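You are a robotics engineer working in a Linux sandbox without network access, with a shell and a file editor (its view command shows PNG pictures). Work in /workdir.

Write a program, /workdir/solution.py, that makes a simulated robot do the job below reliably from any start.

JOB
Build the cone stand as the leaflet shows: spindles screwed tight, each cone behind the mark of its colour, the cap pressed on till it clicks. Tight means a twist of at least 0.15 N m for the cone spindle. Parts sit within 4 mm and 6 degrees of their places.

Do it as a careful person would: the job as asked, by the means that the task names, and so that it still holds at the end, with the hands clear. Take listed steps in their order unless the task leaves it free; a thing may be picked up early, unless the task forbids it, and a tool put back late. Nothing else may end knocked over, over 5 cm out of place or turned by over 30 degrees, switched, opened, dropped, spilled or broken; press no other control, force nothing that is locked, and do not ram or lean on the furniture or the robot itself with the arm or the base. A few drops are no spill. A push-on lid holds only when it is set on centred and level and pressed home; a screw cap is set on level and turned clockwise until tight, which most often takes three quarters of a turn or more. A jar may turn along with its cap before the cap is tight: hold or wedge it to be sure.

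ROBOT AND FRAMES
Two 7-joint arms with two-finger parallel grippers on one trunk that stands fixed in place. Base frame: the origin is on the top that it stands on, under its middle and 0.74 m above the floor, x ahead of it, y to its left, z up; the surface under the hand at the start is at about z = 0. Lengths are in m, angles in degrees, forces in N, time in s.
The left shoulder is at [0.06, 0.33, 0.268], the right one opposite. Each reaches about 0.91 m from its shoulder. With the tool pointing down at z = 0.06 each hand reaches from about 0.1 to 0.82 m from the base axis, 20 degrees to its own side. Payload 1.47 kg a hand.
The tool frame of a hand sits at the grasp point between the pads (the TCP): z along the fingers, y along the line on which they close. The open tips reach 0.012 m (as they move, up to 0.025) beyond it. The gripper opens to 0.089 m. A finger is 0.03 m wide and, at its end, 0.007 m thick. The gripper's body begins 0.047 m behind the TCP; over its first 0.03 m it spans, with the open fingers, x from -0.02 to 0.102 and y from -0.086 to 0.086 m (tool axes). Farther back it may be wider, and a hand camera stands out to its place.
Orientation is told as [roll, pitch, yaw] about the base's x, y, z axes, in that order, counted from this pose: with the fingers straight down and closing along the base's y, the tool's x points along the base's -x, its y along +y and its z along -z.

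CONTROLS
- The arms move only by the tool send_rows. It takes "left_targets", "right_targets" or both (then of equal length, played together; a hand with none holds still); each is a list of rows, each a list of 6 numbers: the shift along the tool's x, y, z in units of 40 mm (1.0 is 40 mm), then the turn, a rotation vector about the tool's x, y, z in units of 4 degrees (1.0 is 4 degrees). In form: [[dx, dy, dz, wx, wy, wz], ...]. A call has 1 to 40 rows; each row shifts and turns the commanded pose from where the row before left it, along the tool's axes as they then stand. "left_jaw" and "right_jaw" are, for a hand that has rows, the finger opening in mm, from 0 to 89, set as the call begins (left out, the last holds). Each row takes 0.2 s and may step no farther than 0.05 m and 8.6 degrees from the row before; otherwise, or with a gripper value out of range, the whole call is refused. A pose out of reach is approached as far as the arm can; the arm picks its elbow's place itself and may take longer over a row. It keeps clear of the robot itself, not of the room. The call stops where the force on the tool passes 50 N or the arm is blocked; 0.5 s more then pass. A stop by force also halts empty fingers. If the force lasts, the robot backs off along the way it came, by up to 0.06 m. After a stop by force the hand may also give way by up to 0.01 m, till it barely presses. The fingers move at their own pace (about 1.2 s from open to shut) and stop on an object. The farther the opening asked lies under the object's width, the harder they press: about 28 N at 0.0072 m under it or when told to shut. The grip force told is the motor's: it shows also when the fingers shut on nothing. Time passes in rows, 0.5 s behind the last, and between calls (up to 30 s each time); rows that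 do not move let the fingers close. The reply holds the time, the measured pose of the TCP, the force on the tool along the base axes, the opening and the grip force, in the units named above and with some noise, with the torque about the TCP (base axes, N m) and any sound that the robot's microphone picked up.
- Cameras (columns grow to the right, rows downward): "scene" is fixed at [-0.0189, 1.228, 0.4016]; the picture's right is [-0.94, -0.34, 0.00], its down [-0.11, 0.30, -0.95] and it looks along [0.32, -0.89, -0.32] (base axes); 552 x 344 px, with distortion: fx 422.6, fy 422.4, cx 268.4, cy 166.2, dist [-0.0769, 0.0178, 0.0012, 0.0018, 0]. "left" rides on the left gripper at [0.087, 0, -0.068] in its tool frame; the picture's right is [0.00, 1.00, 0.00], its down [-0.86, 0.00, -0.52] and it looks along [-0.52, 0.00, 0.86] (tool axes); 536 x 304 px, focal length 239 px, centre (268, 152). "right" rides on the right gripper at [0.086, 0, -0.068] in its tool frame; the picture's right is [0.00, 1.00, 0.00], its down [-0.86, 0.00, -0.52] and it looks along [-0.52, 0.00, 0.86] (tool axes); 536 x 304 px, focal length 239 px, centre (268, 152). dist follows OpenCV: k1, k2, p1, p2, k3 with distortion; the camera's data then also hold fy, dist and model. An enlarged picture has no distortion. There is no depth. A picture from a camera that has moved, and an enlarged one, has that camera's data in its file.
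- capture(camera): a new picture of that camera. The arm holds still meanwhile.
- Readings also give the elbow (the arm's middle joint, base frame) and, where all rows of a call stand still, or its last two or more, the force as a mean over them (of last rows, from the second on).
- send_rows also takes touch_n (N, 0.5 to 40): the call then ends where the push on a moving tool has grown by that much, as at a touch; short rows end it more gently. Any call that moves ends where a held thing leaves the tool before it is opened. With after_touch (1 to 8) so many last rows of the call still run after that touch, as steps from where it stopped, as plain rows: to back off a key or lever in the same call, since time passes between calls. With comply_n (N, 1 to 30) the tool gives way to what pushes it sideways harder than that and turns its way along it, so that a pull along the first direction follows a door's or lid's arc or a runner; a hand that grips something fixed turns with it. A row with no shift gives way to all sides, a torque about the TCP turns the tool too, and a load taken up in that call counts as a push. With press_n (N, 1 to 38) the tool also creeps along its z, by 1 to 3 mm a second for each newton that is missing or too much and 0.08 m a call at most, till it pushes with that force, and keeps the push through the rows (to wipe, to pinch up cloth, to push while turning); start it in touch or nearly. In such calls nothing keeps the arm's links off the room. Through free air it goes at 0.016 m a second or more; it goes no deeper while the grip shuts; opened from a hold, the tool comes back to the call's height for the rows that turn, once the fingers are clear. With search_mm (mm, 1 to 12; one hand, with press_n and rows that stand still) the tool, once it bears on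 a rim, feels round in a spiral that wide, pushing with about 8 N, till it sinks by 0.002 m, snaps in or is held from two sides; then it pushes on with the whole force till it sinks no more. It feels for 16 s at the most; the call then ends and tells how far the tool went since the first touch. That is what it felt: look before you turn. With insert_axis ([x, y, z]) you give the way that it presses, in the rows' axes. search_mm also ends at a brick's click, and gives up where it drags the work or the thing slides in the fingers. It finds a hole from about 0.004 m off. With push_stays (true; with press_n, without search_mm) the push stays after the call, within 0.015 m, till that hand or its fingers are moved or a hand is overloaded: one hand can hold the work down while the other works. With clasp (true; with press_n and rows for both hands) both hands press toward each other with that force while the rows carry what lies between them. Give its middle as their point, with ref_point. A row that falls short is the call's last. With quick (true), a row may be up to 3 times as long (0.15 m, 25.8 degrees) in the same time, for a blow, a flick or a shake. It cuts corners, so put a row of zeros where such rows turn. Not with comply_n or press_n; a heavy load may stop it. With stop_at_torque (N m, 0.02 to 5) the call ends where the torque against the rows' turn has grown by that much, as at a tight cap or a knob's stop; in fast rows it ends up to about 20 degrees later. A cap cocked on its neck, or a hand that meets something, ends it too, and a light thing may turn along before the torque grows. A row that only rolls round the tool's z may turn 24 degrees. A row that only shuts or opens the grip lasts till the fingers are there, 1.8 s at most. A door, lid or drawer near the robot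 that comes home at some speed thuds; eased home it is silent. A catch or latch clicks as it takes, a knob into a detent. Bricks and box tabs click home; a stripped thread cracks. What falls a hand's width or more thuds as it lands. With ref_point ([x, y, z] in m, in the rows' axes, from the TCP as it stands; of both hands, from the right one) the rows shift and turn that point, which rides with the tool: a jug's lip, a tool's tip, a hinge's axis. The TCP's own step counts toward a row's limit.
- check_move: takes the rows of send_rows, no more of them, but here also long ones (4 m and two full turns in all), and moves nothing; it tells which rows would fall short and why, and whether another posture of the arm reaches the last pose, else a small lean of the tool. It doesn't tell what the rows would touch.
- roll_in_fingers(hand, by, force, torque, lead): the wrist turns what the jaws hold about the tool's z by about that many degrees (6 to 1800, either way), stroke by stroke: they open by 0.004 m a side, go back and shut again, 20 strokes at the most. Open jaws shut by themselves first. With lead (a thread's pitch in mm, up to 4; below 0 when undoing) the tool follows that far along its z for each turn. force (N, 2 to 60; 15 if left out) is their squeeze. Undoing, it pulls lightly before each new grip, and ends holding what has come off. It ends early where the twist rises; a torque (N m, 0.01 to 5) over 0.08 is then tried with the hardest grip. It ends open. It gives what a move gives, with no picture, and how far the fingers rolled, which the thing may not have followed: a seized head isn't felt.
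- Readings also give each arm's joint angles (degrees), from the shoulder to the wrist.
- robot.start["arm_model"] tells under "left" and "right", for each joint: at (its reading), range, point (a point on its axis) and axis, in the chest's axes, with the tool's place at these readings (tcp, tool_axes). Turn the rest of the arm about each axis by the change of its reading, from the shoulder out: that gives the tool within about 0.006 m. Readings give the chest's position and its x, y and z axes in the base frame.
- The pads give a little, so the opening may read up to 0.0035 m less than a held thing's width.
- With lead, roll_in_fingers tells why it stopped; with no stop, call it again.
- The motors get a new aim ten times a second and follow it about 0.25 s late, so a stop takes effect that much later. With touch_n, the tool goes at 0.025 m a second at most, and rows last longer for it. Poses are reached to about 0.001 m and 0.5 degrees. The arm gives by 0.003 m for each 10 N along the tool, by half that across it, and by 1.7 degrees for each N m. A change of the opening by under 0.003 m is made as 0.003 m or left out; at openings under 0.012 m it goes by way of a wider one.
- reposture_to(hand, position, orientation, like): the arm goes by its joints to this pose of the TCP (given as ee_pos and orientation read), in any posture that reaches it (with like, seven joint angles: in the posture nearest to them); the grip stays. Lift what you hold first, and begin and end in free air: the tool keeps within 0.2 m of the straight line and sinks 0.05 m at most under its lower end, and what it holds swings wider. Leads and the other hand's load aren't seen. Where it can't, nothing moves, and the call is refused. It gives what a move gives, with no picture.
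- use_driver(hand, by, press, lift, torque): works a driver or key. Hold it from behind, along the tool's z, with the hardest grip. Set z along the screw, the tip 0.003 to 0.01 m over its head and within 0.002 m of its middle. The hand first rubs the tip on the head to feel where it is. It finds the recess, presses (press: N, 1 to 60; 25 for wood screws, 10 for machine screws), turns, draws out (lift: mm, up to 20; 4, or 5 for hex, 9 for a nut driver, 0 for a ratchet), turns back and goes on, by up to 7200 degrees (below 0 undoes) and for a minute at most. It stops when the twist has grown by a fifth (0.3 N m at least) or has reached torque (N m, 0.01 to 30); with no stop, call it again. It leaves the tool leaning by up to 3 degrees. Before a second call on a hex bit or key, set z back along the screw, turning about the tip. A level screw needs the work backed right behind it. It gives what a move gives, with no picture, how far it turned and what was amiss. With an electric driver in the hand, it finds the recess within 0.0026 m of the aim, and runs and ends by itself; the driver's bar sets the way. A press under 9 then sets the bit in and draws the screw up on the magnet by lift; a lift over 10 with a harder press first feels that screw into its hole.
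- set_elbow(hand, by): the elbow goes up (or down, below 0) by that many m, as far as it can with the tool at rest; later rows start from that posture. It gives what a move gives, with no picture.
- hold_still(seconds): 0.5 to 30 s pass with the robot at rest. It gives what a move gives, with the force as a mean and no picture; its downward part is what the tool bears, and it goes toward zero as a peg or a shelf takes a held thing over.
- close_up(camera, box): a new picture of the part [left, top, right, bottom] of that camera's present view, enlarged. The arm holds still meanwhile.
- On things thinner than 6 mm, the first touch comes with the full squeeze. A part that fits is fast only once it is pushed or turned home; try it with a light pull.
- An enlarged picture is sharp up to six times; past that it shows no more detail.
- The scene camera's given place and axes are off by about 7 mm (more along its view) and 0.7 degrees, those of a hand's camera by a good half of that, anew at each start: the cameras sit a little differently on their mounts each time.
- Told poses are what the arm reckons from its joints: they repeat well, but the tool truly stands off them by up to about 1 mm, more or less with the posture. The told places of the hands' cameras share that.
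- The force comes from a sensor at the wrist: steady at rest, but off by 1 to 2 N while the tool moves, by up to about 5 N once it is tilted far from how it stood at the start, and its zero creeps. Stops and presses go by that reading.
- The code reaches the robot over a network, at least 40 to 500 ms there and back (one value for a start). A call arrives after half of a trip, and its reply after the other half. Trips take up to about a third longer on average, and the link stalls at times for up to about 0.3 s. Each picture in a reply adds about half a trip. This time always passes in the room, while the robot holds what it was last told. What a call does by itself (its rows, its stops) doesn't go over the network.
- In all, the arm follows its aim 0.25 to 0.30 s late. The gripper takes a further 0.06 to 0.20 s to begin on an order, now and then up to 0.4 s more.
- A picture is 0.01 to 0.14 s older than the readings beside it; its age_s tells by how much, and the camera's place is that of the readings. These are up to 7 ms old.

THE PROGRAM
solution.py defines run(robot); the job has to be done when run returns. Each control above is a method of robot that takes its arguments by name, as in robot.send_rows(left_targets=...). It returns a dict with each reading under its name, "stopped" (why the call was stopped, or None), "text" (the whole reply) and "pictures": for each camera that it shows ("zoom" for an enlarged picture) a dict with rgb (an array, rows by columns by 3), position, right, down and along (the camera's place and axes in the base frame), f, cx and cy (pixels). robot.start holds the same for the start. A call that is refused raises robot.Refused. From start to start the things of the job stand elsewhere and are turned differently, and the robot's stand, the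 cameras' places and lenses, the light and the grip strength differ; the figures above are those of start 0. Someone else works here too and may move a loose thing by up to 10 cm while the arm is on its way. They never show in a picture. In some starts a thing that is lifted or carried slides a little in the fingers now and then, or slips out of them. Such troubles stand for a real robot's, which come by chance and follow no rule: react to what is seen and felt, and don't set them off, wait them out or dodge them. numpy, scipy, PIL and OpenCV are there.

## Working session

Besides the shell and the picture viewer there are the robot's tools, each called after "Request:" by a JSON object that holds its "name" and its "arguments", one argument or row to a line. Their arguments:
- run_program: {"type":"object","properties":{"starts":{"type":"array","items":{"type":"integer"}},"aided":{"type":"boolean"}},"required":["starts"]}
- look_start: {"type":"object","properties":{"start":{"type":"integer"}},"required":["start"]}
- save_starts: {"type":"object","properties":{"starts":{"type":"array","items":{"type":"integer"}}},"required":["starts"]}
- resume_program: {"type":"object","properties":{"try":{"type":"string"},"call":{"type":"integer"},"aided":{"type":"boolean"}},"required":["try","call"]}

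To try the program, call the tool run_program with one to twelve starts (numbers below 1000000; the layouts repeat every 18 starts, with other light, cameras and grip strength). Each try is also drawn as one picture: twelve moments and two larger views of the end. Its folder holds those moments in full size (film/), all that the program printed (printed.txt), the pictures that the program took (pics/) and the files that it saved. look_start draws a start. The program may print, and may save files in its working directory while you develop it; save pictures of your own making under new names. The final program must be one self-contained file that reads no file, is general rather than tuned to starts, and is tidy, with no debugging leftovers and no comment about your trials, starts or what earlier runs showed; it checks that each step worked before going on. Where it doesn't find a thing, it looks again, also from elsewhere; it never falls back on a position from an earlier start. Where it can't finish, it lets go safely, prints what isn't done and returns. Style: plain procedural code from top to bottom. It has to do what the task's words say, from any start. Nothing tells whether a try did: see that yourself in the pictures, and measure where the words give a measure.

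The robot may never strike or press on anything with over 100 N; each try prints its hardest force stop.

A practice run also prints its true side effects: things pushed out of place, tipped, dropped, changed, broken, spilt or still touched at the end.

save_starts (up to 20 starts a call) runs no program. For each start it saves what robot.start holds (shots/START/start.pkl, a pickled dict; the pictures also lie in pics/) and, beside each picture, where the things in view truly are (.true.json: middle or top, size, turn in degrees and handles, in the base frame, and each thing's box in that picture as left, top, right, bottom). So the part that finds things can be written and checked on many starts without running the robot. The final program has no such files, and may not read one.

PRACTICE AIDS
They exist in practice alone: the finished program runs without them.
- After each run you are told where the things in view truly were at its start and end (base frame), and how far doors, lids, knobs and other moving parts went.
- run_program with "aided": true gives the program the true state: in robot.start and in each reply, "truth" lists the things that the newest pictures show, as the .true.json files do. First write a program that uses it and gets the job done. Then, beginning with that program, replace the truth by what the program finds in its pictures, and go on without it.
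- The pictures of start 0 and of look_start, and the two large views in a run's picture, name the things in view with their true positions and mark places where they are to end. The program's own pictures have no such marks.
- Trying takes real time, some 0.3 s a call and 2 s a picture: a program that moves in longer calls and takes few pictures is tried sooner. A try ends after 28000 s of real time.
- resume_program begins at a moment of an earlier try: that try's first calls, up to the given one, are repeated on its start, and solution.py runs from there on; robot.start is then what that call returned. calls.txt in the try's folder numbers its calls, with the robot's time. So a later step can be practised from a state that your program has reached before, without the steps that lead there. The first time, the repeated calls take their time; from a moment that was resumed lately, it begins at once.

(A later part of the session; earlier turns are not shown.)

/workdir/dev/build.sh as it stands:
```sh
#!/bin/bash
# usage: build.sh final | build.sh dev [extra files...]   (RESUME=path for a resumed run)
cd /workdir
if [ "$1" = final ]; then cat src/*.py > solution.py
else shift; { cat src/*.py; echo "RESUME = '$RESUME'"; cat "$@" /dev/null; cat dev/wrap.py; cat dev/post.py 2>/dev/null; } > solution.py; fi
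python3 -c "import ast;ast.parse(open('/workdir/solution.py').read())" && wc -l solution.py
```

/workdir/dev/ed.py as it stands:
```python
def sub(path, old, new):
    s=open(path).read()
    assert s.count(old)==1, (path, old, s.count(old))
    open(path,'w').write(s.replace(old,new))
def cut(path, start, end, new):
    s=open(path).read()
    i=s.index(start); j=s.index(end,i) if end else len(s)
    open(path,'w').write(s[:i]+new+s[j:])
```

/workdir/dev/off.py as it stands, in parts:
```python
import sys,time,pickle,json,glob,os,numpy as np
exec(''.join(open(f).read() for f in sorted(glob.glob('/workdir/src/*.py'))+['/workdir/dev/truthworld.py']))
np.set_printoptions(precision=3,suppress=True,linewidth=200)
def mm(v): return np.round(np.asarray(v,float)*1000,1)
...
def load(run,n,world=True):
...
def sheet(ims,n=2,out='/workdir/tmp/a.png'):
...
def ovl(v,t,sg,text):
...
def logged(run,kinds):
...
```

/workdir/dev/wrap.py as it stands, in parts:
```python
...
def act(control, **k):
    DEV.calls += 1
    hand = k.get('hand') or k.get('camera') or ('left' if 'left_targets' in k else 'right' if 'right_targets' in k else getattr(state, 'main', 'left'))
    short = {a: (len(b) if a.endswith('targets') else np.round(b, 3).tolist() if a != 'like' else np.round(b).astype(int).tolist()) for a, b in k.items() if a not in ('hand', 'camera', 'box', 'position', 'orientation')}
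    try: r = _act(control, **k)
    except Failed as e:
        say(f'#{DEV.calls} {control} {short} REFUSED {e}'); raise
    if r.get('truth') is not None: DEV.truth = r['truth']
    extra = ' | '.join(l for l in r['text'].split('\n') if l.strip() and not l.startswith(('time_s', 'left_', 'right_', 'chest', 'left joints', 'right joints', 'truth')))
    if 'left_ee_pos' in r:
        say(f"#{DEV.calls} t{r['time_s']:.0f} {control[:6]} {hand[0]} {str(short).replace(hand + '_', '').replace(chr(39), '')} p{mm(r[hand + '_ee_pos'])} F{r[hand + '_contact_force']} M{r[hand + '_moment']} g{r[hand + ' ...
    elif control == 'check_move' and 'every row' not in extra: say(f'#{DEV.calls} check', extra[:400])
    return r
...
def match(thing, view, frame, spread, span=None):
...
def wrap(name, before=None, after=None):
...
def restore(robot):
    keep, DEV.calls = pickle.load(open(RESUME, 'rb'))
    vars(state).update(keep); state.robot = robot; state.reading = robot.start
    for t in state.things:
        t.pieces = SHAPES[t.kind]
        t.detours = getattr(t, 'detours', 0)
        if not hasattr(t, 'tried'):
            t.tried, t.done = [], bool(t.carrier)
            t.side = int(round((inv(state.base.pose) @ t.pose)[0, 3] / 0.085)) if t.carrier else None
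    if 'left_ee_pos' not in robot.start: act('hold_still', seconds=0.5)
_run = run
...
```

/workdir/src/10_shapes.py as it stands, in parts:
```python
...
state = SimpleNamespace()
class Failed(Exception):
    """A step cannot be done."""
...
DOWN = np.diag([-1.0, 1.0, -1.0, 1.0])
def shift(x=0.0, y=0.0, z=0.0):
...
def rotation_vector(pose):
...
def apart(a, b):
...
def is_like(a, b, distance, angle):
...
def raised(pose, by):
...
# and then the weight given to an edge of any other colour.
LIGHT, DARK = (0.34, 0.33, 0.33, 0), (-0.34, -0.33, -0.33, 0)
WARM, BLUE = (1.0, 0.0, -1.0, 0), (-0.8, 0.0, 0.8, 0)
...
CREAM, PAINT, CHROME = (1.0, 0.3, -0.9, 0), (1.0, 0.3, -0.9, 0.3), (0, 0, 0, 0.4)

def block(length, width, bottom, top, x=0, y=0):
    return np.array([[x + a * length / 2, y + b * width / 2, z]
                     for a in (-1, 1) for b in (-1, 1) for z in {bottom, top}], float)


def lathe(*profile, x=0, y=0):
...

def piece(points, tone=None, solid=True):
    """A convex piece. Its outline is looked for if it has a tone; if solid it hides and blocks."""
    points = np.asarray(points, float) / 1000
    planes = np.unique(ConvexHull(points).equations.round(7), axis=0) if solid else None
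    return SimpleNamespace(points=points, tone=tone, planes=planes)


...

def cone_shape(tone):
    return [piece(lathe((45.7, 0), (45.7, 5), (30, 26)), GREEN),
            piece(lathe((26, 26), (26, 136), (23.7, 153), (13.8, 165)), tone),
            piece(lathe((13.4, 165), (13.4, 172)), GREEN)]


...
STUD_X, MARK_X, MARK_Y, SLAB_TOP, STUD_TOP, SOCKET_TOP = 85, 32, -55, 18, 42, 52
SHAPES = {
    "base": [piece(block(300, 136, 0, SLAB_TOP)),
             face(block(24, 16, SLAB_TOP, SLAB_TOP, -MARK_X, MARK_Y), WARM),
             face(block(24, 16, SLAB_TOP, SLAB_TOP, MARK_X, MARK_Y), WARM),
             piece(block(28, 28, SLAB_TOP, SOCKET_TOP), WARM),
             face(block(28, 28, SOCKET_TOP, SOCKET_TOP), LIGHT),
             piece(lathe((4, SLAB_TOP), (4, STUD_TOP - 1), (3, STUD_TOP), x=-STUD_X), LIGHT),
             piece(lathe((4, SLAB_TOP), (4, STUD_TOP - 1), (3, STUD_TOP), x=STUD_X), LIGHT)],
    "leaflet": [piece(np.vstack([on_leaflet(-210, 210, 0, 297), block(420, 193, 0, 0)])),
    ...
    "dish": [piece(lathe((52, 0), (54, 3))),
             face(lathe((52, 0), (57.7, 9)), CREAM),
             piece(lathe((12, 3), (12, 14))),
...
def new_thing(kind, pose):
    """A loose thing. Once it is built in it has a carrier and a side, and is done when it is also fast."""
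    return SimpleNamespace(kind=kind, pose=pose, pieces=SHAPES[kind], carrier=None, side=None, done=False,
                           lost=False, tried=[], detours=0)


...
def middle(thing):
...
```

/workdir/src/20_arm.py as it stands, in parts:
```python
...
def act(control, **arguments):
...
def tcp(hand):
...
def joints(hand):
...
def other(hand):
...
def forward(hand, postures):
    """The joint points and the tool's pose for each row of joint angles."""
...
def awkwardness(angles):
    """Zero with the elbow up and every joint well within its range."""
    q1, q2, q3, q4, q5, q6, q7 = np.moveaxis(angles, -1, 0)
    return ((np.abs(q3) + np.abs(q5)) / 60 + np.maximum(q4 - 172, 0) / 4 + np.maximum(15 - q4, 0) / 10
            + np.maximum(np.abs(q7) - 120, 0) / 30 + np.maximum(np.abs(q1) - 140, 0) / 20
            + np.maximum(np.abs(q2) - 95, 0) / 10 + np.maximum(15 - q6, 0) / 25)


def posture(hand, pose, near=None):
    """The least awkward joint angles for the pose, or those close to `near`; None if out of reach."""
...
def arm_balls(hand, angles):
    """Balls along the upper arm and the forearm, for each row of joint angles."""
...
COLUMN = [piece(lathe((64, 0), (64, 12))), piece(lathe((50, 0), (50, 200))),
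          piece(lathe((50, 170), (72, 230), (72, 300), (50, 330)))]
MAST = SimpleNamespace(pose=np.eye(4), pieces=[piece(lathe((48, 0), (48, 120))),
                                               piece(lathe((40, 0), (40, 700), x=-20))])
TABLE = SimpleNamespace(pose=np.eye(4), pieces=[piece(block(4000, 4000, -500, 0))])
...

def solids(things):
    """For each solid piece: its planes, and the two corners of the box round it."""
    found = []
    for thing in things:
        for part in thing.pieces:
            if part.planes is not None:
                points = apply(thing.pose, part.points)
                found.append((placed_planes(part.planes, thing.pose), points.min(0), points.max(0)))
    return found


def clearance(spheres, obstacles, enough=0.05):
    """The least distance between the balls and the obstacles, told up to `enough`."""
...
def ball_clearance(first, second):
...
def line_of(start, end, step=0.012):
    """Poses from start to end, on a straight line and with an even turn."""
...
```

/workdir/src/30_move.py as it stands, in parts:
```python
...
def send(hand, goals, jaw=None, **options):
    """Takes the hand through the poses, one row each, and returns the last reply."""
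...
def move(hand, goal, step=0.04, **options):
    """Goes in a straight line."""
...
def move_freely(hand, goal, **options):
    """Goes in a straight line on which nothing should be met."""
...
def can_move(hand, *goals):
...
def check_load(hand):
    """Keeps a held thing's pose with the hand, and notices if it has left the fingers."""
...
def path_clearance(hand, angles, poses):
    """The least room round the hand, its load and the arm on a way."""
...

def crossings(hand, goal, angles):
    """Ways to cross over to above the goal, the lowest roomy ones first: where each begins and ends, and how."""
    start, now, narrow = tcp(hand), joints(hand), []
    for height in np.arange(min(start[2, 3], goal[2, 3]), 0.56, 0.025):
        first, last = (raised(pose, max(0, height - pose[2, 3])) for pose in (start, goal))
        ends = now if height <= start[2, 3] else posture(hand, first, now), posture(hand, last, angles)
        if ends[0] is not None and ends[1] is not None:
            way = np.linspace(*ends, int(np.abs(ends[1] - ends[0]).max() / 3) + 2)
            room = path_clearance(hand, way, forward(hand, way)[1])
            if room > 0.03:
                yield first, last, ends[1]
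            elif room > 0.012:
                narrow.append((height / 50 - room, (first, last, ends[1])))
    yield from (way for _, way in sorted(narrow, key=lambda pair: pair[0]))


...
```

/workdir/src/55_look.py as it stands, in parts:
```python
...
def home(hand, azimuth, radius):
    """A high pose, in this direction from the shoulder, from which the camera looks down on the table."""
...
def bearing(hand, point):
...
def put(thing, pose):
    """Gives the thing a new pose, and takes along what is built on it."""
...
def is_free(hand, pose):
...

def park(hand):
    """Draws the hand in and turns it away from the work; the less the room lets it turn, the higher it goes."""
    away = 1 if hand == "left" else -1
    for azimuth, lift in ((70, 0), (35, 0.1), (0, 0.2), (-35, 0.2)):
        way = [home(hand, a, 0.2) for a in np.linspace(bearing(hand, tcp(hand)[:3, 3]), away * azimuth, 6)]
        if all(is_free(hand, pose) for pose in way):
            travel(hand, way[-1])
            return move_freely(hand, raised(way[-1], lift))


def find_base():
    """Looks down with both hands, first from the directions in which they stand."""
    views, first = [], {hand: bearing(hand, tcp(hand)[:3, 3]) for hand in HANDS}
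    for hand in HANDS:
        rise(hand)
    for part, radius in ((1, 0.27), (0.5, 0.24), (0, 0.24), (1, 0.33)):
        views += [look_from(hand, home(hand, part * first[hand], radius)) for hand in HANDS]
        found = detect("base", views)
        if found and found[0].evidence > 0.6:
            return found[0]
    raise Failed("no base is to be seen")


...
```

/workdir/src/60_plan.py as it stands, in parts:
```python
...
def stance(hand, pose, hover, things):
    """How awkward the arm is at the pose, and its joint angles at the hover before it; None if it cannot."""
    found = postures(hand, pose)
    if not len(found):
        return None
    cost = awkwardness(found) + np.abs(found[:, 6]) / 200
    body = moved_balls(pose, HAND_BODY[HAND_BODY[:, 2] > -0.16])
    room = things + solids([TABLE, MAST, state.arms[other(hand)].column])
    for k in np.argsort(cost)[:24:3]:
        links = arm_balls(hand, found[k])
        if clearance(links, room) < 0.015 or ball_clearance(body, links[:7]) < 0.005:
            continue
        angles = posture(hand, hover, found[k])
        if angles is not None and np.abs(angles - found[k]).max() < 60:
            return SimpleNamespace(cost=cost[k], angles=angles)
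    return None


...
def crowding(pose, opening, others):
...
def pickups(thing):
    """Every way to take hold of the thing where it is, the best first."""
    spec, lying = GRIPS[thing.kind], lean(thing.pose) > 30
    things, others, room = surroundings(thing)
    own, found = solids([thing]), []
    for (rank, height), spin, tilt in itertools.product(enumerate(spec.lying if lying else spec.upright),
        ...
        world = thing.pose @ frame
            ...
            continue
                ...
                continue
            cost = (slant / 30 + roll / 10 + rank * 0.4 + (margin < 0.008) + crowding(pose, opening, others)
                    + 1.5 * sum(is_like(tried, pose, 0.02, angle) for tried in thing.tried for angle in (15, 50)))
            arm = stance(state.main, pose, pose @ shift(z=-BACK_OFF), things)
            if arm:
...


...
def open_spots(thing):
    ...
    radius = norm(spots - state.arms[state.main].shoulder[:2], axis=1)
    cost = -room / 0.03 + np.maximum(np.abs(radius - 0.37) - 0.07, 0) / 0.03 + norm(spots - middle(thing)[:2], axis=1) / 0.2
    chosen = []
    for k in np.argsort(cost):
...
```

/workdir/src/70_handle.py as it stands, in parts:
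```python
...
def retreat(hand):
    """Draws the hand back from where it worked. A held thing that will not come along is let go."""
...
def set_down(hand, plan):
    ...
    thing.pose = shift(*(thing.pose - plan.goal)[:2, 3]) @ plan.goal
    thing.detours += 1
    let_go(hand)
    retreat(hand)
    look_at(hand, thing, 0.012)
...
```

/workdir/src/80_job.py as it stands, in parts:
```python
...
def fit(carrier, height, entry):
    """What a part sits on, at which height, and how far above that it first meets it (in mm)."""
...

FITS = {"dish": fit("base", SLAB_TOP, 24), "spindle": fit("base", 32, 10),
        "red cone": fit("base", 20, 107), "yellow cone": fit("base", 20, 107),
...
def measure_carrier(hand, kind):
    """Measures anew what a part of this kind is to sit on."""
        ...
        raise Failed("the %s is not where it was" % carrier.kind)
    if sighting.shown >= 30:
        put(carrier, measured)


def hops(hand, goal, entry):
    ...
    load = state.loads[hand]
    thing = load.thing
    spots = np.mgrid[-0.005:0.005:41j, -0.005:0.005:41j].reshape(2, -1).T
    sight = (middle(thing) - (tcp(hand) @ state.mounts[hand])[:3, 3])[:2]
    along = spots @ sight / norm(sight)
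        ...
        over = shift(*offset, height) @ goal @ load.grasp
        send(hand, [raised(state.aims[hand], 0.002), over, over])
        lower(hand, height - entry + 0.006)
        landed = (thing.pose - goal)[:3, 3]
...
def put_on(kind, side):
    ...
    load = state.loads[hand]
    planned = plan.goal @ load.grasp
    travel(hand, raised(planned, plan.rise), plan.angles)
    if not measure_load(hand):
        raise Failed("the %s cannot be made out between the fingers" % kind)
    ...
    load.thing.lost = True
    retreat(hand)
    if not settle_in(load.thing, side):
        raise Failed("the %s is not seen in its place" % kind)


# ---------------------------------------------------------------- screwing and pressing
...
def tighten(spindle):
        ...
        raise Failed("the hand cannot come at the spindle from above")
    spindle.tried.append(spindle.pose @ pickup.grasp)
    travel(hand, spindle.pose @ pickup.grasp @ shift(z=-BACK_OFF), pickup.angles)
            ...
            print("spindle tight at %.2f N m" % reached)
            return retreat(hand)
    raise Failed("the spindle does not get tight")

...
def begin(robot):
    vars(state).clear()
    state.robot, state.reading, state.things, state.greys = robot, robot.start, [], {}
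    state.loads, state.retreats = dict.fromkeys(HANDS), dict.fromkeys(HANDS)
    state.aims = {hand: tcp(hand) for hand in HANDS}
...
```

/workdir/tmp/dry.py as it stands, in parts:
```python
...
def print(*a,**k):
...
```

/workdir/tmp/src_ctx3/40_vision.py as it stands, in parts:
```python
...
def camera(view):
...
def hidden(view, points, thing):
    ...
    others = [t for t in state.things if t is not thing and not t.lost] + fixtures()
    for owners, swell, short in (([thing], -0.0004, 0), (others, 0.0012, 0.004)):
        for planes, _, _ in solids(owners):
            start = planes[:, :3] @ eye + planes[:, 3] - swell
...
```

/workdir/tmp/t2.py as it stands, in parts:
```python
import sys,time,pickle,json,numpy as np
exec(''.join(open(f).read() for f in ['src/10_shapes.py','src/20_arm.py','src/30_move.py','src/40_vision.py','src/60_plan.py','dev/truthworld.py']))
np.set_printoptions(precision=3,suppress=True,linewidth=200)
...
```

View /workdir/tmp/a.png

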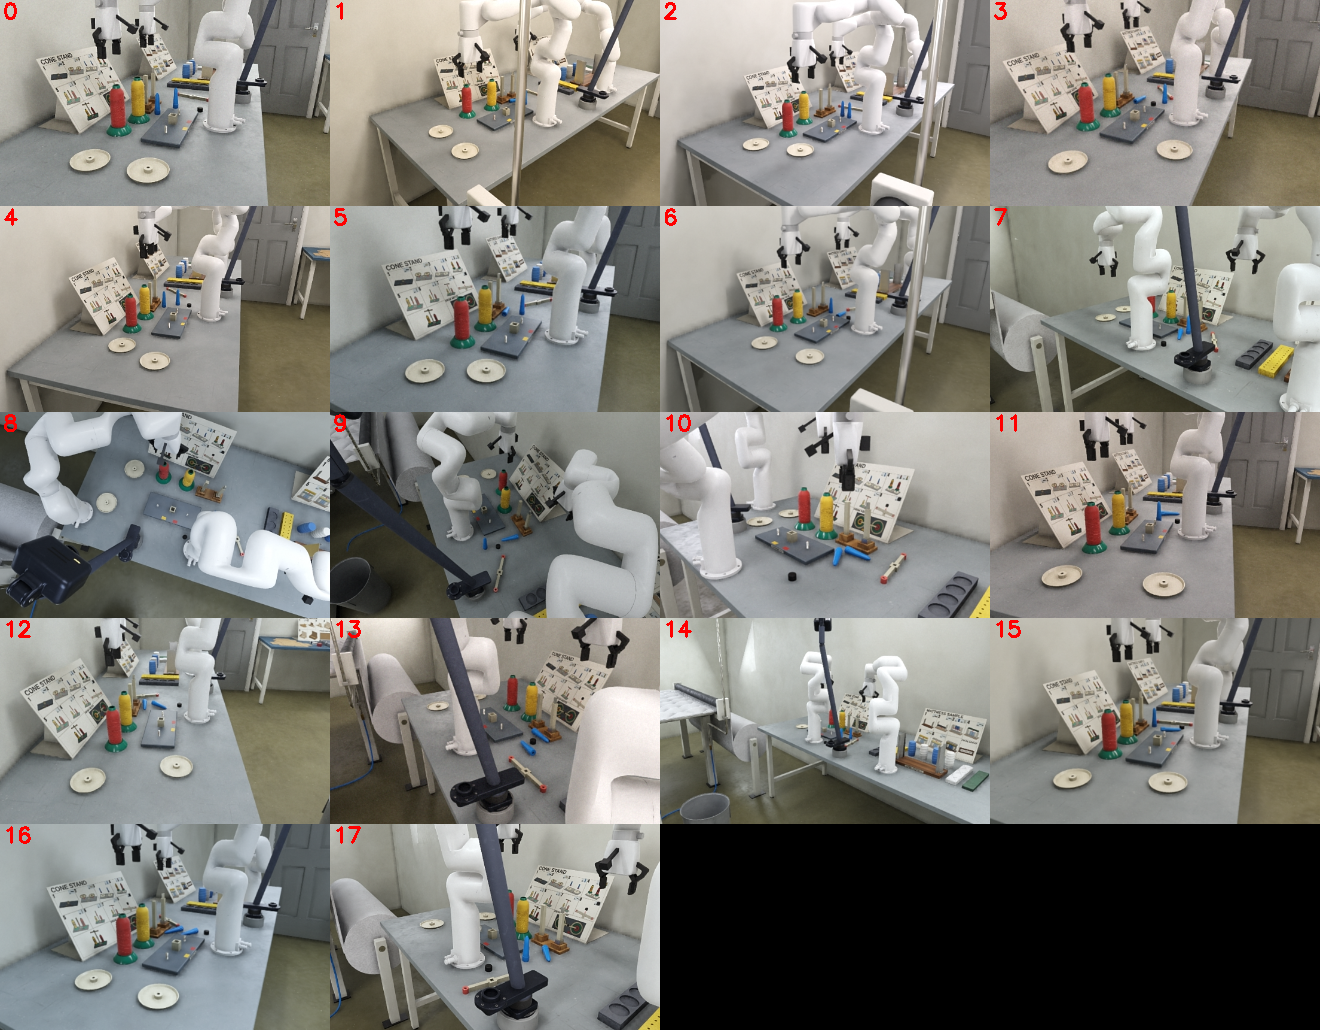

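```bash
cd /workdir && rm dev/post.py && grep -h "rim " runs/01[0-5]*/log.txt | cut -c1-100 | head -40; cat > tmp/e1.py <<'EOF'
exec(open('/workdir/dev/ed.py').read())
S='/workdir/src/'
# --- pieces that hide but do not block
cut(S+'10_shapes.py','def piece(','def cone_shape','''def piece(points, tone=None, solid=True, opaque=True):
    """A convex piece. Its outline is looked for if it has a tone. If solid it blocks, if opaque it hides."""
    points = np.asarray(points, float) / 1000
    planes = np.unique(ConvexHull(points).equations.round(7), axis=0) if opaque else None
    return SimpleNamespace(points=points, tone=tone, planes=planes, solid=solid, opaque=opaque)


def face(points, tone):
    return piece(points, tone, solid=False, opaque=False)


''')
sub(S+'10_shapes.py','face(lathe((52, 0), (57.7, 9)), CREAM)','piece(lathe((52, 0), (57.7, 9)), CREAM, solid=False)')
sub(S+'10_shapes.py','''                           lost=False, tried=[], detours=0)''','''                           lost=False, detours=0)''')
sub(S+'20_arm.py','''def solids(things):
    """For each solid piece: its planes, and the two corners of the box round it."""''','''def solids(things, quality="solid"):
    """For each piece that is solid, or opaque: its planes, and the two corners of the box round it."""''')
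sub(S+'20_arm.py','if part.planes is not None:','if getattr(part, quality):')
sub(S+'20_arm.py','+ np.maximum(15 - q6, 0) / 25)','+ np.maximum(np.abs(q6 - 70) - 55, 0) / 25)')
sub(S+'40_vision.py','''    for owners, swell, short in (([thing], -0.0004, 0), (others, 0.0012, 0.004)):
        for planes, _, _ in solids(owners):''','''    for covers, swell, short in ((solids([thing]), -0.0004, 0), (solids(others, "opaque"), 0.0012, 0.004)):
        for planes, _, _ in covers:''')
# --- travel in short parts
cut(S+'30_move.py','def crossings(',None,'''def stages(hand, start, end, height):
    """Joint angles that part a long way into short ones, with the tool kept up at this height."""
    stops = np.linspace(start, end, int(np.abs(end - start)[:6].max() / 50) + 2)
    for k in range(1, len(stops) - 1):
        pose = forward(hand, stops[k])[1][0]
        lifted = posture(hand, raised(pose, max(0, height - pose[2, 3])), stops[k])
        if lifted is not None:
            stops[k] = lifted
    return stops


def crossings(hand, goal, angles):
    """Ways to cross over to above the goal, the lowest roomy ones first: where each begins and ends, and how."""
    start, now, narrow = tcp(hand), joints(hand), []
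    for height in np.arange(min(start[2, 3], goal[2, 3]), 0.56, 0.025):
        first, last = (raised(pose, max(0, height - pose[2, 3])) for pose in (start, goal))
        ends = now if height <= start[2, 3] else posture(hand, first, now), posture(hand, last, angles)
        if ends[0] is not None and ends[1] is not None:
            stops = stages(hand, *ends, height)
            way = np.vstack([np.linspace(a, b, int(np.abs(b - a).max() / 3) + 2) for a, b in zip(stops, stops[1:])])
            room = path_clearance(hand, way, forward(hand, way)[1])
            if room > 0.03:
                yield first, last, stops[1:]
            elif room > 0.012:
                narrow.append((height / 50 - room, (first, last, stops[1:])))
    yield from (way for _, way in sorted(narrow, key=lambda pair: pair[0]))


def reposture(hand, pose, angles):
    """Goes by the joints. Tells whether the robot found a way."""
    orientation = Rotation.from_matrix((pose @ DOWN)[:3, :3]).as_euler("xyz", degrees=True)
    try:
        reply = act("reposture_to", hand=hand, position=pose[:3, 3].tolist(),
                    orientation=orientation.tolist(), like=angles.tolist())
    except Failed:
        return False
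    state.aims[hand] = tcp(hand) if reply["stopped"] else pose
    check_load(hand)
    if reply["stopped"]:
        raise Failed("the %s arm was stopped on its way (%s)" % (hand, reply["stopped"]))
    return True


def travel(hand, goal, angles=None):
    """Takes the hand to a pose in free air, over whatever stands between."""
    angles = posture(hand, goal) if angles is None else angles
    if angles is None:
        raise Failed("a pose is out of the %s hand's reach" % hand)
    if np.abs(angles - joints(hand)).max() < 25 and apart(tcp(hand), goal) < 0.1:
        if path_clearance(hand, [joints(hand), angles], line_of(tcp(hand), goal)) > 0.008:
            return move_freely(hand, goal)
    if tcp(hand)[2, 3] < 0.15 and not can_move(hand, raised(tcp(hand), 0.15)):
        move(hand, tcp(hand) @ shift(z=-0.07), 0.01, touch_n=10)
    for first, last, stops in crossings(hand, goal, angles):
        if first[2, 3] > tcp(hand)[2, 3] + 0.002:
            move_freely(hand, first)
        poses = [*forward(hand, stops)[1][:-1], last]
        reached = [reposture(hand, pose, stop) for pose, stop in zip(poses, stops)]
        if reached[-1]:
            return move_freely(hand, goal)
        if any(reached):
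            break
    raise Failed("no clear way for the %s hand" % hand)


''')
# --- parking
cut(S+'55_look.py','def park(hand)','def find_base','''def park(hand):
    """Draws the hand in, turns it away from the work as far as the room allows, and stands the arm up."""
    away = 1 if hand == "left" else -1
    for azimuth in (70, 35, 0, -35):
        way = [home(hand, a, 0.2) for a in np.linspace(bearing(hand, tcp(hand)[:3, 3]), away * azimuth, 6)]
        if all(is_free(hand, pose) for pose in way):
            travel(hand, way[-1])
            return move(hand, raised(home(hand, away * azimuth, 0.22), 0.25))


''')
# --- one list of poses that gave trouble
sub(S+'60_plan.py','''    room = things + solids([TABLE, MAST, state.arms[other(hand)].column])
    for k in np.argsort(cost)[:24:3]:
        links = arm_balls(hand, found[k])
        if clearance(links, room) < 0.015 or ball_clearance(body, links[:7]) < 0.005:
            continue
        angles = posture(hand, hover, found[k])
        if angles is not None and np.abs(angles - found[k]).max() < 60:
            return SimpleNamespace(cost=cost[k], angles=angles)
''','''    room = things + solids([TABLE, MAST, state.arms[other(hand)].column])
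    for k in np.argsort(cost)[:24:3]:
        links = arm_balls(hand, found[k])
        if clearance(links, room) < 0.015 or ball_clearance(body, links[:7]) < 0.005:
            continue
        angles = posture(hand, hover, found[k])
        if angles is not None and np.abs(angles - found[k]).max() < 60:
            setbacks = sum(is_like(tried, pose, 0.02, angle) for tried in state.tried for angle in (15, 50, 181))
            return SimpleNamespace(cost=cost[k] + setbacks, angles=angles)
''')
sub(S+'60_plan.py','''    """How awkward the arm is at the pose, and its joint angles at the hover before it; None if it cannot."""''','''    """How awkward the arm is at the pose, and its joint angles at the hover before it; None if it cannot.

    A pose like one at which something has gone wrong counts as more awkward.
    """''')
sub(S+'60_plan.py','''            cost = (slant / 30 + roll / 10 + rank * 0.4 + (margin < 0.008) + crowding(pose, opening, others)
                    + 1.5 * sum(is_like(tried, pose, 0.02, angle) for tried in thing.tried for angle in (15, 50)))
''','''            cost = slant / 30 + roll / 10 + rank * 0.4 + (margin < 0.008) + crowding(pose, opening, others)
''')
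sub(S+'60_plan.py','''    cost = -room / 0.03 + np.maximum(np.abs(radius - 0.37) - 0.07, 0) / 0.03 + norm(spots - middle(thing)[:2], axis=1) / 0.2
''','''    cost = (np.maximum(np.abs(radius - 0.37) - 0.07, 0) - room) / 0.03 + norm(spots - middle(thing)[:2], axis=1) / 0.2
''')
s=open(S+'70_handle.py').read().replace('thing.tried','state.tried');open(S+'70_handle.py','w').write(s)
sub(S+'70_handle.py','''    thing = load.thing
    travel(hand, raised(plan.goal''','''    thing = load.thing
    state.tried.append(plan.goal @ load.grasp)
    travel(hand, raised(plan.goal''')
sub(S+'70_handle.py','''    thing.detours += 1
''','''    thing.detours += 1
    state.tried.pop()
''')
J=S+'80_job.py'
sub(J,'spindle.tried.append','state.tried.append')
sub(J,'''    planned = plan.goal @ load.grasp
''','''    planned = plan.goal @ load.grasp
    state.tried.append(planned)
''')
sub(J,'''        raise Failed("the %s is not seen in its place" % kind)
''','''        raise Failed("the %s is not seen in its place" % kind)
    state.tried.pop()
''')
sub(J,'''    state.robot, state.reading, state.things, state.greys = robot, robot.start, [], {}
''','''    state.robot, state.reading, state.things, state.tried, state.greys = robot, robot.start, [], [], {}
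''')
sub(J,'"spindle": fit("base", 32, 10)','"spindle": fit("base", 32, 12.4)')
sub(J,'''    if sighting.shown >= 30:
        put(carrier, measured)
''','''    sight = camera(view)[:3, 3] - before[:3, 3]
    is_from_above = sight[2] > 0.6 * norm(sight)
    if sighting.shown >= 30 and (is_from_above or carrier is not state.base or apart(measured, before) > 0.004):
        put(carrier, measured)
''')
sub(J,'''        send(hand, [raised(state.aims[hand], 0.002), over, over])
''','''        send(hand, [raised(state.aims[hand], max(0, (over - state.aims[hand])[2, 3])), over, over])
''')
sub(J,'''            return retreat(hand)
''','''            retreat(hand)
            return measure_carrier(hand, "spindle")
''')
sub('/workdir/dev/wrap.py',"('q' + str(joints(hand).round().astype(int))) if control == 'reposture_to' else ''","('q' + str(joints(hand).round().astype(int)).replace('  ', ' '))")
sub('/workdir/dev/wrap.py',"""        t.detours = getattr(t, 'detours', 0)
        if not hasattr(t, 'tried'):
            t.tried, t.done = [], bool(t.carrier)
            t.side = int(round((inv(state.base.pose) @ t.pose)[0, 3] / 0.085)) if t.carrier else None
""","""    state.tried = getattr(state, 'tried', [])
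    for arm in state.arms.values(): arm.column.pieces = COLUMN
""")
EOF
python3 tmp/e1.py && sed -n '/^def tighten/,/^def has_clicked/p' src/80_job.py | tail -12; grep -n "tried" dev/*.py tmp/t3.py
```

```text
   rim [0. 0.] left 32.0 [-0.2  0.2  1.3]
   rim [1. 0.] left 31.8 [-0.1 -0.3  1.2]
   rim [0.5 0.9] left 31.9 [ 0.  -0.1  1.2]
   rim [-0.5  0.9] left 31.9 [0.1 0.1 1. ]
   rim [-1.  0.] left 32.2 [0.1 0.1 1.2]
   rim [ 0.1 -0.8] sunk 3.0 [0.2 0.2 0.6]
            is_down = roll(hand, centre, last, 14, PITCH, stop_at_torque=0.1)
        turned += last - first
        set_jaw(hand, 0.028)
        state.retreats[hand] = tcp(hand) @ shift(z=-BACK_OFF)
        if reached > wanted:
            print("spindle tight at %.2f N m" % reached)
            retreat(hand)
            return measure_carrier(hand, "spindle")
    raise Failed("the spindle does not get tight")


def has_clicked():
dev/wrap.py:90:    state.tried = getattr(state, 'tried', [])
```

```bash
cd /workdir && python3 - <<'EOF'
exec(open('/workdir/dev/ed.py').read())
sub('src/80_job.py','''            print("spindle tight at %.2f N m" % reached)
''','''            print("The spindle is tight at %.2f N m." % reached)
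            spindle.done = True
            state.tried.pop()
''')
EOF
cat > tmp/b1.py <<'EOF'
exec(open('/workdir/dev/off.py').read())
def variant(k):
    B=SHAPES['base']
    if k>=1: B[5].tone=B[6].tone=CHROME
    if k>=2: B[4].tone=(0.34,0.33,0.33,0.3)
    if k>=3: B[3].tone=(1.0,0.0,-1.0,0.2)
res={}
for k in range(4):
    variant(k);ims=[]
    for run in ((13,0),(13,14),(17,10)):
        L=list(logged(run,['base']))
        ref=None
        for n,kind,sup,at in L:
            v=load(run,n);b=state.things[0]
            if not v.d['load'] and ref is None and len([t for t in v.d['things'] if t[3]])==0: continue
            if ref is None: ref=b.pose
            b.pose=shift(.001,-.001)@ref
            s=match(b,v,b.pose,[0.002,0.002,0,0,0,0.7],[0.006,0.006,0,0,0,0])
            d=inv(ref)@b.pose
            res.setdefault((run,n),[]).append(f"{s.support:.2f} {s.shown:3d} {mm(d[0,3]):4.1f} {mm(d[1,3]):4.1f} {rotation_vector(d)[2]:4.1f}")
            ims.append(ovl(v,b,s,f'{run} {n} {s.support:.2f}'))
    if k==3: sheet([cv2.resize(i,None,fx=.7,fy=.7) for i in ims],4)
for k,v in res.items(): print(k,' | '.join(v))
EOF
python3 tmp/b1.py
```

```text
((13, 0), 25) 0.25  10  2.7 -0.1 -0.2 | 0.40  10  2.5 -0.5 -0.3 | 0.40  10  2.5 -0.5 -0.3 | 0.40  10  2.5 -0.5 -0.3
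((13, 0), 32) 0.76  38 -0.5  0.2 -0.2 | 0.84  38 -0.4  0.1 -0.1 | 0.84  38 -0.4  0.1 -0.1 | 0.79  38 -0.4  0.1 -0.0
((13, 0), 39) 0.60 106 -0.4  0.1  0.2 | 0.72 106 -0.2  0.0 -0.1 | 0.72 106 -0.2  0.0 -0.1 | 0.75 106 -0.3  0.1 -0.1
((13, 0), 46) 0.62  89  0.4 -0.5 -0.2 | 0.65  89  0.5 -0.5 -0.1 | 0.67  90  0.5 -0.5 -0.1 | 0.67  89  0.5 -0.5 -0.1
((13, 0), 53) 0.00   6  1.0  1.0 -0.0 | 0.00   6  1.0  1.0 -0.0 | 0.00   6  1.0  1.0 -0.0 | 0.00   6  1.0  1.0 -0.0
((13, 0), 60) 1.00 136  0.4 -0.6 -0.0 | 1.00 136  0.4 -0.6 -0.0 | 1.00 136  0.4 -0.6 -0.0 | 0.99 136  0.4 -0.5 -0.0
((13, 0), 67) 1.00 154  0.1 -0.0 -0.1 | 1.00 154  0.1 -0.0 -0.1 | 1.00 154  0.1 -0.0 -0.1 | 1.00 154  0.1 -0.0 -0.1
((13, 14), 24) 0.55  13  3.4 -0.9 -0.3 | 0.60  13  3.3 -0.9 -0.3 | 0.60  13  3.3 -0.9 -0.3 | 0.60  13  3.3 -0.9 -0.3
((13, 14), 31) 0.83 147  0.1 -0.1 -0.1 | 0.83 147  0.1 -0.1 -0.1 | 0.93 147  0.1 -0.1 -0.1 | 0.97 159  0.1 -0.1 -0.2
((13, 14), 38) 0.60 107 -0.4 -0.1  0.1 | 0.72 107 -0.3 -0.1 -0.1 | 0.72 107 -0.3 -0.1 -0.1 | 0.77 107 -0.3 -0.1 -0.1
((13, 14), 45) 0.62  91  0.3 -0.4  0.0 | 0.67  91  0.3 -0.4  0.1 | 0.69  91  0.3 -0.4  0.1 | 0.70  91  0.4 -0.4  0.1
((13, 14), 52) 0.25  11  2.4 -0.0 -0.1 | 0.25  11  2.4 -0.0 -0.1 | 0.10   8  1.0  1.0 -0.0 | 0.20   8  1.0  1.0 -0.0
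((13, 14), 59) 0.98 138 -0.2 -0.3 -0.0 | 0.98 138 -0.2 -0.3 -0.0 | 0.99 138 -0.2 -0.3 -0.0 | 0.99 138 -0.2 -0.3 -0.0
((13, 14), 66) 0.96 153 -0.1 -0.4  0.0 | 0.96 153 -0.1 -0.4  0.0 | 0.96 153 -0.1 -0.4  0.0 | 0.97 153 -0.1 -0.4  0.0
((17, 10), 19) 0.88  98 -0.2 -0.1  0.1 | 0.93  99 -0.2 -0.1 -0.0 | 0.93  99 -0.2 -0.1 -0.0 | 0.92  99 -0.2 -0.1 -0.0
((17, 10), 26) 0.63 130  0.7 -0.0 -0.4 | 0.67 130  0.7 -0.0  0.1 | 0.67 130  0.7 -0.0  0.1 | 0.73 130  0.7  0.0  0.1
((17, 10), 33) 0.76 178  1.4 -0.9 -0.0 | 0.83 178  1.4 -0.9 -0.2 | 0.80 178  1.4 -0.9 -0.1 | 0.80 178  1.4 -0.8 -0.1
((17, 10), 35) 0.95 193 -0.3 -0.1  0.1 | 0.98 193 -0.3 -0.1  0.1 | 0.98 193 -0.3 -0.1  0.1 | 0.97 193 -0.3 -0.1  0.1
((17, 10), 76) 0.82 142 -1.8 -0.2  0.1 | 0.84 149 -1.8 -0.2  0.1 | 0.85 149 -1.8 -0.2  0.1 | 0.91 149 -1.8 -0.2  0.1
```

```bash
cd /workdir && python3 - <<'EOF'
exec(open('/workdir/dev/ed.py').read())
P='src/10_shapes.py'
cut(P,'LIGHT, DARK =','def block','''LIGHT, DARK = (0.34, 0.33, 0.33, 0.3), (-0.34, -0.33, -0.33, 0)
WARM, BLUE = (1.0, 0.0, -1.0, 0), (-0.8, 0.0, 0.8, 0)
RED, YELLOW, GREEN = (1.0, -0.7, -0.3, 0), (0.5, 0.5, -1.0, 0), (-1.0, 0.7, 0.3, 0)
CREAM, PAINT, CHROME = (1.0, 0.3, -0.9, 0), (1.0, 0.3, -0.9, 0.3), (0, 0, 0, 0.4)


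''')
sub(P,'piece(block(28, 28, SLAB_TOP, SOCKET_TOP), WARM)','piece(block(28, 28, SLAB_TOP, SOCKET_TOP), PAINT)')
sub(P,'x=-STUD_X), LIGHT)','x=-STUD_X), CHROME)')
sub(P,'x=STUD_X), LIGHT)','x=STUD_X), CHROME)')
EOF
sed -i 's/for k in range(4):/for k in (0,):/; s/if k==3: sheet/if k==0: sheet/' tmp/b1.py; python3 tmp/b1.py; (python3 tmp/dry.py "[8,10,13,12,5,16,1,3,7]" > tmp/d1.txt 2>&1 &  python3 tmp/dry.py "[0,2,4,6,9,11,14,15,17]" > tmp/d2.txt 2>&1; wait); cat tmp/d1.txt tmp/d2.txt
```

```text
((13, 0), 25) 0.40  10  2.5 -0.5 -0.3
((13, 0), 32) 0.82  38 -0.4  0.1 -0.1
((13, 0), 39) 0.69 106 -0.1  0.1 -0.1
((13, 0), 46) 0.67  89  0.5 -0.5 -0.1
((13, 0), 53) 0.00   6  1.0  1.0 -0.0
((13, 0), 60) 0.99 136  0.4 -0.6 -0.0
((13, 0), 67) 1.00 154  0.1 -0.0 -0.1
((13, 14), 24) 0.60  13  3.3 -0.9 -0.3
((13, 14), 31) 0.97 159  0.1 -0.1 -0.1
((13, 14), 38) 0.78 107 -0.1 -0.1 -0.1
((13, 14), 45) 0.71  91  0.3 -0.4  0.1
((13, 14), 52) 0.20   8  1.0  1.0 -0.0
((13, 14), 59) 1.00 138 -0.2 -0.3 -0.0
((13, 14), 66) 0.97 153 -0.1 -0.4  0.0
((17, 10), 19) 0.92  98 -0.2 -0.0 -0.0
((17, 10), 26) 0.73 130  0.7 -0.0  0.1
((17, 10), 33) 0.83 178  1.3 -0.8  0.1
((17, 10), 35) 0.97 193 -0.3 -0.1  0.1
((17, 10), 76) 0.91 149 -1.8 -0.2  0.1
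layout 8 idle at [135.4 536.7 650. ]
   pick cap tilt -30 cost 3.6 [ 65. -29.  -1. 166.  -3.  74.  -3.]
   detour cap 0 [149.  88.] 4.2
   pick spindle tilt -105 cost 0.9 [-13. -34.  -1. 166.   3.  58.  15.]
   detour spindle 94 [182.5  77. ] 5.3
   pick spindle tilt -55 cost 2.8 [  -7.   39.   57.  114.    2.   64. -120.]
   end [ 135.4 -536.7  650. ] time 64
layout 10 idle at [280.  329.9 650. ]
   pick spindle tilt -65 cost 2.7 [-119.   32.  103.  154.   -4.   35.  -88.]
   pick spindle tilt 75 cost 3.7 [  3.  20.  -3. 110.  15.  65.  33.]
   detour spindle 94 [ 442.6 -299.2] 5.7
   pick spindle tilt -65 cost 2.5 [ -88.   23.   69.  130.    5.   55. -120.]
   end [ 135.2 -536.8  650. ] time 60
layout 13 idle at [ 135.3 -536.8  650. ]
   pick spindle tilt -105 cost 1.1 [ 43. -34.   2. 167.  -9.  54. -46.]
   detour spindle 94 [278.8 699.5] 5.3
   pick spindle tilt -65 cost 2.4 [-135.   28.   56.  119.    4.   58. -119.]
   pick spindle tilt 90 cost 10.1 [ 65. -83. -57. 178. -77.  80. -22.]
   detour spindle 94 [272.7 692.8] 11.8
   pick spindle tilt -55 cost 2.9 [-128.   42.   51.  103.   -1.   73. -126.]
   end [135.3 536.6 650. ] time 67
layout 12 idle at [ 135.1 -536.6  650. ]
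   pick spindle tilt -105 cost 0.5 [ 28. -28.   0. 162.  -2.  57.  -6.]
   detour spindle 94 [200.2 734.3] 5.3
   pick spindle tilt -65 cost 2.4 [  6.  26. -56. 121.  -6.  56. 119.]
   pick spindle tilt -120 cost 6.1 [  7.   0.  35. 137. -18.  65. -29.]
   detour spindle 94 [293.4 721.2] 8.0
   pick spindle tilt -65 cost 2.5 [-171.   29.   88.  144.    1.   32.  -86.]
   end [135.1 536.8 650. ] time 74
layout 5 idle at [ 135.1 -536.7  650. ]
   pick spindle tilt 90 cost 6.9 [ 39. -45.  -8. 177. -35.  41. -22.]
   detour spindle 94 [305.3 639.5] 8.6
   pick spindle tilt -65 cost 2.5 [-140.   20.   64.  130.   10.   54. -122.]
   end [135.1 536.7 650. ] time 56
layout 16 idle at [ 135.4 -536.9  650. ]
   pick spindle tilt 90 cost 3.2 [ 22. -42.  -0. 171.  -0.  54.  -2.]
   detour spindle 93 [277.7 690.6] 5.3
   pick spindle tilt -65 cost 2.3 [-131.   28.   54.  118.    2.   60. -122.]
   pick spindle tilt -105 cost 2.1 [ 29. -35.   1. 169. -14.  46. -86.]
   detour spindle 94 [195.9 728. ] 5.3
   pick spindle tilt -65 cost 2.4 [  1.  30. -55. 116.  -1.  61. 122.]
   end [135.4 536.5 650. ] time 66
layout 1 idle at [ 135.2 -536.7  650. ]
   pick spindle tilt -65 cost 5.9 [ 153.   36. -106.  152.   11.   54.  110.]
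   end [135.2 536.7 650. ] time 50
layout 3 idle at [ 135.3 -536.6  650. ]
   pick spindle tilt -55 cost 3.4 [137.  41. -85. 140.  12.  65. 120.]
   end [135.3 536.8 650. ] time 49
layout 7 idle at [ 135. -537.  650.]
   pick spindle tilt -105 cost 1.8 [ 11. -38.  -0. 169.   8.  58.  36.]
   detour spindle 94 [170.3 743.2] 5.3
   pick spindle tilt -65 cost 2.4 [ -1.  25. -54. 121.  -7.  57. 120.]
   end [135.  536.4 650. ] time 55
layout 0 idle at [ 135.5 -536.7  650. ]
   end [135.5 536.7 650. ] time 51
layout 2 idle at [ 135.2 -536.6  650. ]
   end [135.2 536.8 650. ] time 47
layout 4 idle at [ 135.3 -536.7  650. ]
   end [135.3 536.7 650. ] time 48
layout 6 idle at [ 135.2 -536.7  650. ]
   pick spindle tilt 65 cost 1.6 [ 48. -15.   3. 155. -18.  65. -26.]
   detour spindle 0 [250. 706.] 4.3
   end [135.2 536.7 650. ] time 61
layout 9 idle at [ 135.1 -536.7  650. ]
   pick spindle tilt -90 cost 1.7 [ 39. -41.  -0. 172.  -3.  45.  30.]
   detour spindle 94 [304.8 649.2] 5.7
   pick spindle tilt -65 cost 2.5 [-129.   28.   58.  120.    1.   61. -123.]
   end [135.1 536.7 650. ] time 60
layout 11 idle at [ 135.2 -536.6  650. ]
   pick spindle tilt -65 cost 2.8 [ 42. -40.  54. 167.   4.  48. 102.]
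   end [135.2 536.8 650. ] time 49
layout 14 idle at [ 135.3 -536.6  650. ]
   end [135.3 536.8 650. ] time 48
layout 15 idle at [ 135.3 -536.6  650. ]
   pick spindle tilt -105 cost 2.2 [ 14. -41.  -1. 170.   8.  59.  38.]
   detour spindle 94 [202.5 731. ] 5.3
   pick spindle tilt -65 cost 2.4 [  4.  28. -55. 118.  -3.  59. 120.]
   end [135.3 536.8 650. ] time 51
layout 17 idle at [ 135.  -536.8  650. ]
   pick spindle tilt -65 cost 3.0 [ -2. -33.  65. 158.   3.  47. 105.]
   pick bar tilt -20 cost 4.3 [ 30. -55.  37. 172.  43.  80.  24.]
   end [135.  536.6 650. ] time 53
```

```bash
cd /workdir
dev/build.sh dev
```

```text
1909 solution.py
```

Request:
{"name": "run_program", "arguments": {
  "starts": [44,49],
  "aided": true
}}

```text
start 44: the program ran to its end; ended at 872 s after 520 calls; force stops 0; side effects: none; picture: runs/018_start44/film.png
truly, at the start (base frame, m): cone dish middle [0.155, 0.216, 0.007], turned -88.0 degrees; thread cone middle [0.407, -0.18, 0.084], turned -14.0 degrees; cone dish middle [0.399, 0.136, 0.007], turned -99.0 degrees; thread cone middle [0.407, -0.04, 0.084], turned -163.0 degrees; lower pole middle [0.385, -0.275, 0.087], turned -90.0 degrees; upper pole middle [0.385, -0.365, 0.094], turned -90.0 degrees; thread guide bar middle [0.186, -0.532, 0.008], turned 34.0 degrees; cone spindle middle [0.254, -0.362, 0.01], turned 149.0 degrees; cone spindle middle [0.205, -0.414, 0.048], turned 22.0 degrees; leaflet middle [0.603, -0.12, 0.133], turned -95.0 degrees; cone stand base middle [0.225, -0.15, 0.026], turned -90.0 degrees; base foam middle [0.29, -0.695, 0.012], turned 0.0 degrees; latex layer middle [0.29, -0.783, 0.012], turned 0.0 degrees; pocket spring middle [0.355, -0.874,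 0.05], turned 70.0 degrees
truly, at the end (base frame, m): cone dish middle [0.225, -0.235, 0.025], turned -82.0 degrees; thread cone middle [0.225, -0.065, 0.105], turned 36.0 degrees; cone dish middle [0.225, -0.065, 0.025], turned -85.0 degrees; thread cone middle [0.226, -0.234, 0.105], turned -156.0 degrees; lower pole middle [0.225, -0.15, 0.093], turned 0.0 degrees; upper pole middle [0.225, -0.15, 0.222], turned 0.0 degrees; thread guide bar middle [0.225, -0.151, 0.288], turned -90.0 degrees; pole cap middle [0.225, -0.15, 0.305], turned 5.0 degrees
Trouble: no clear way for the right hand.
The spindle is tight at 0.25 N m.
The spindle is tight at 0.28 N m.

start 49: the program ran to its end; ended at 593 s after 293 calls; force stops 0; side effects: none; picture: runs/018_start49/film.png
truly, at the start (base frame, m): cone dish middle [0.061, 0.763, 0.007], turned -124.0 degrees; thread cone middle [0.416, 0.425, 0.084], turned -9.0 degrees; cone dish middle [0.3, 0.8, 0.007], turned -43.0 degrees; thread cone middle [0.4, 0.567, 0.084], turned 30.0 degrees; lower pole middle [0.385, 0.325, 0.087], turned -90.0 degrees; upper pole middle [0.385, 0.235, 0.094], turned -90.0 degrees; thread guide bar middle [0.159, 0.088, 0.008], turned -88.0 degrees; cone spindle middle [0.247, 0.21, 0.01], turned 83.0 degrees; cone spindle middle [0.343, 0.25, 0.01], turned -88.0 degrees; pole cap middle [0.292, 0.234, 0.009], turned 2.0 degrees; base foam middle [0.29, -0.095, 0.012], turned 0.0 degrees; latex layer middle [0.29, -0.183, 0.012], turned 0.0 degrees; pocket spring middle [0.355, -0.274, 0.05], turned 70.0 degrees; cone stand base middle [0.225, 0.45, 0.026], turned -90.0 degrees; leaflet middle [0.613, 0.417, 0.133], turned -95.0 degrees
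truly, at the end (base frame, m): cone dish middle [0.225, 0.535, 0.025], turned -165.0 degrees; thread cone middle [0.416, 0.425, 0.084], turned -9.0 degrees; cone dish middle [0.224, 0.365, 0.025], turned -105.0 degrees; thread cone middle [0.4, 0.567, 0.084], turned 30.0 degrees; lower pole middle [0.385, 0.325, 0.087], turned -90.0 degrees; upper pole middle [0.385, 0.235, 0.094], turned -90.0 degrees; thread guide bar middle [0.159, 0.088, 0.008], turned -88.0 degrees; cone spindle middle [0.225, 0.535, 0.079], turned 61.0 degrees; cone spindle middle [0.343, 0.25, 0.01], turned -88.0 degrees; pole cap middle [0.292, 0.234, 0.009], turned 2.0 degrees
The spindle is tight at 0.26 N m.
Trouble: there is no way to take the spindle.
Trouble: there is no way to take the spindle.
Trouble: there is no way to take the spindle.
Trouble: there is no way to take the spindle.
Trouble: there is no way to take the spindle.
Trouble: there is no way to take the spindle.
Trouble: there is no way to take the spindle.
Trouble: there is no way to take the spindle.
Not done: the spindle on the second stud.
Not done: the yellow cone on the first stud.
Not done: the red cone on the second stud.
Not done: the lower pole.
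Not done: the upper pole.
Not done: the bar.
Not done: the cap.
```

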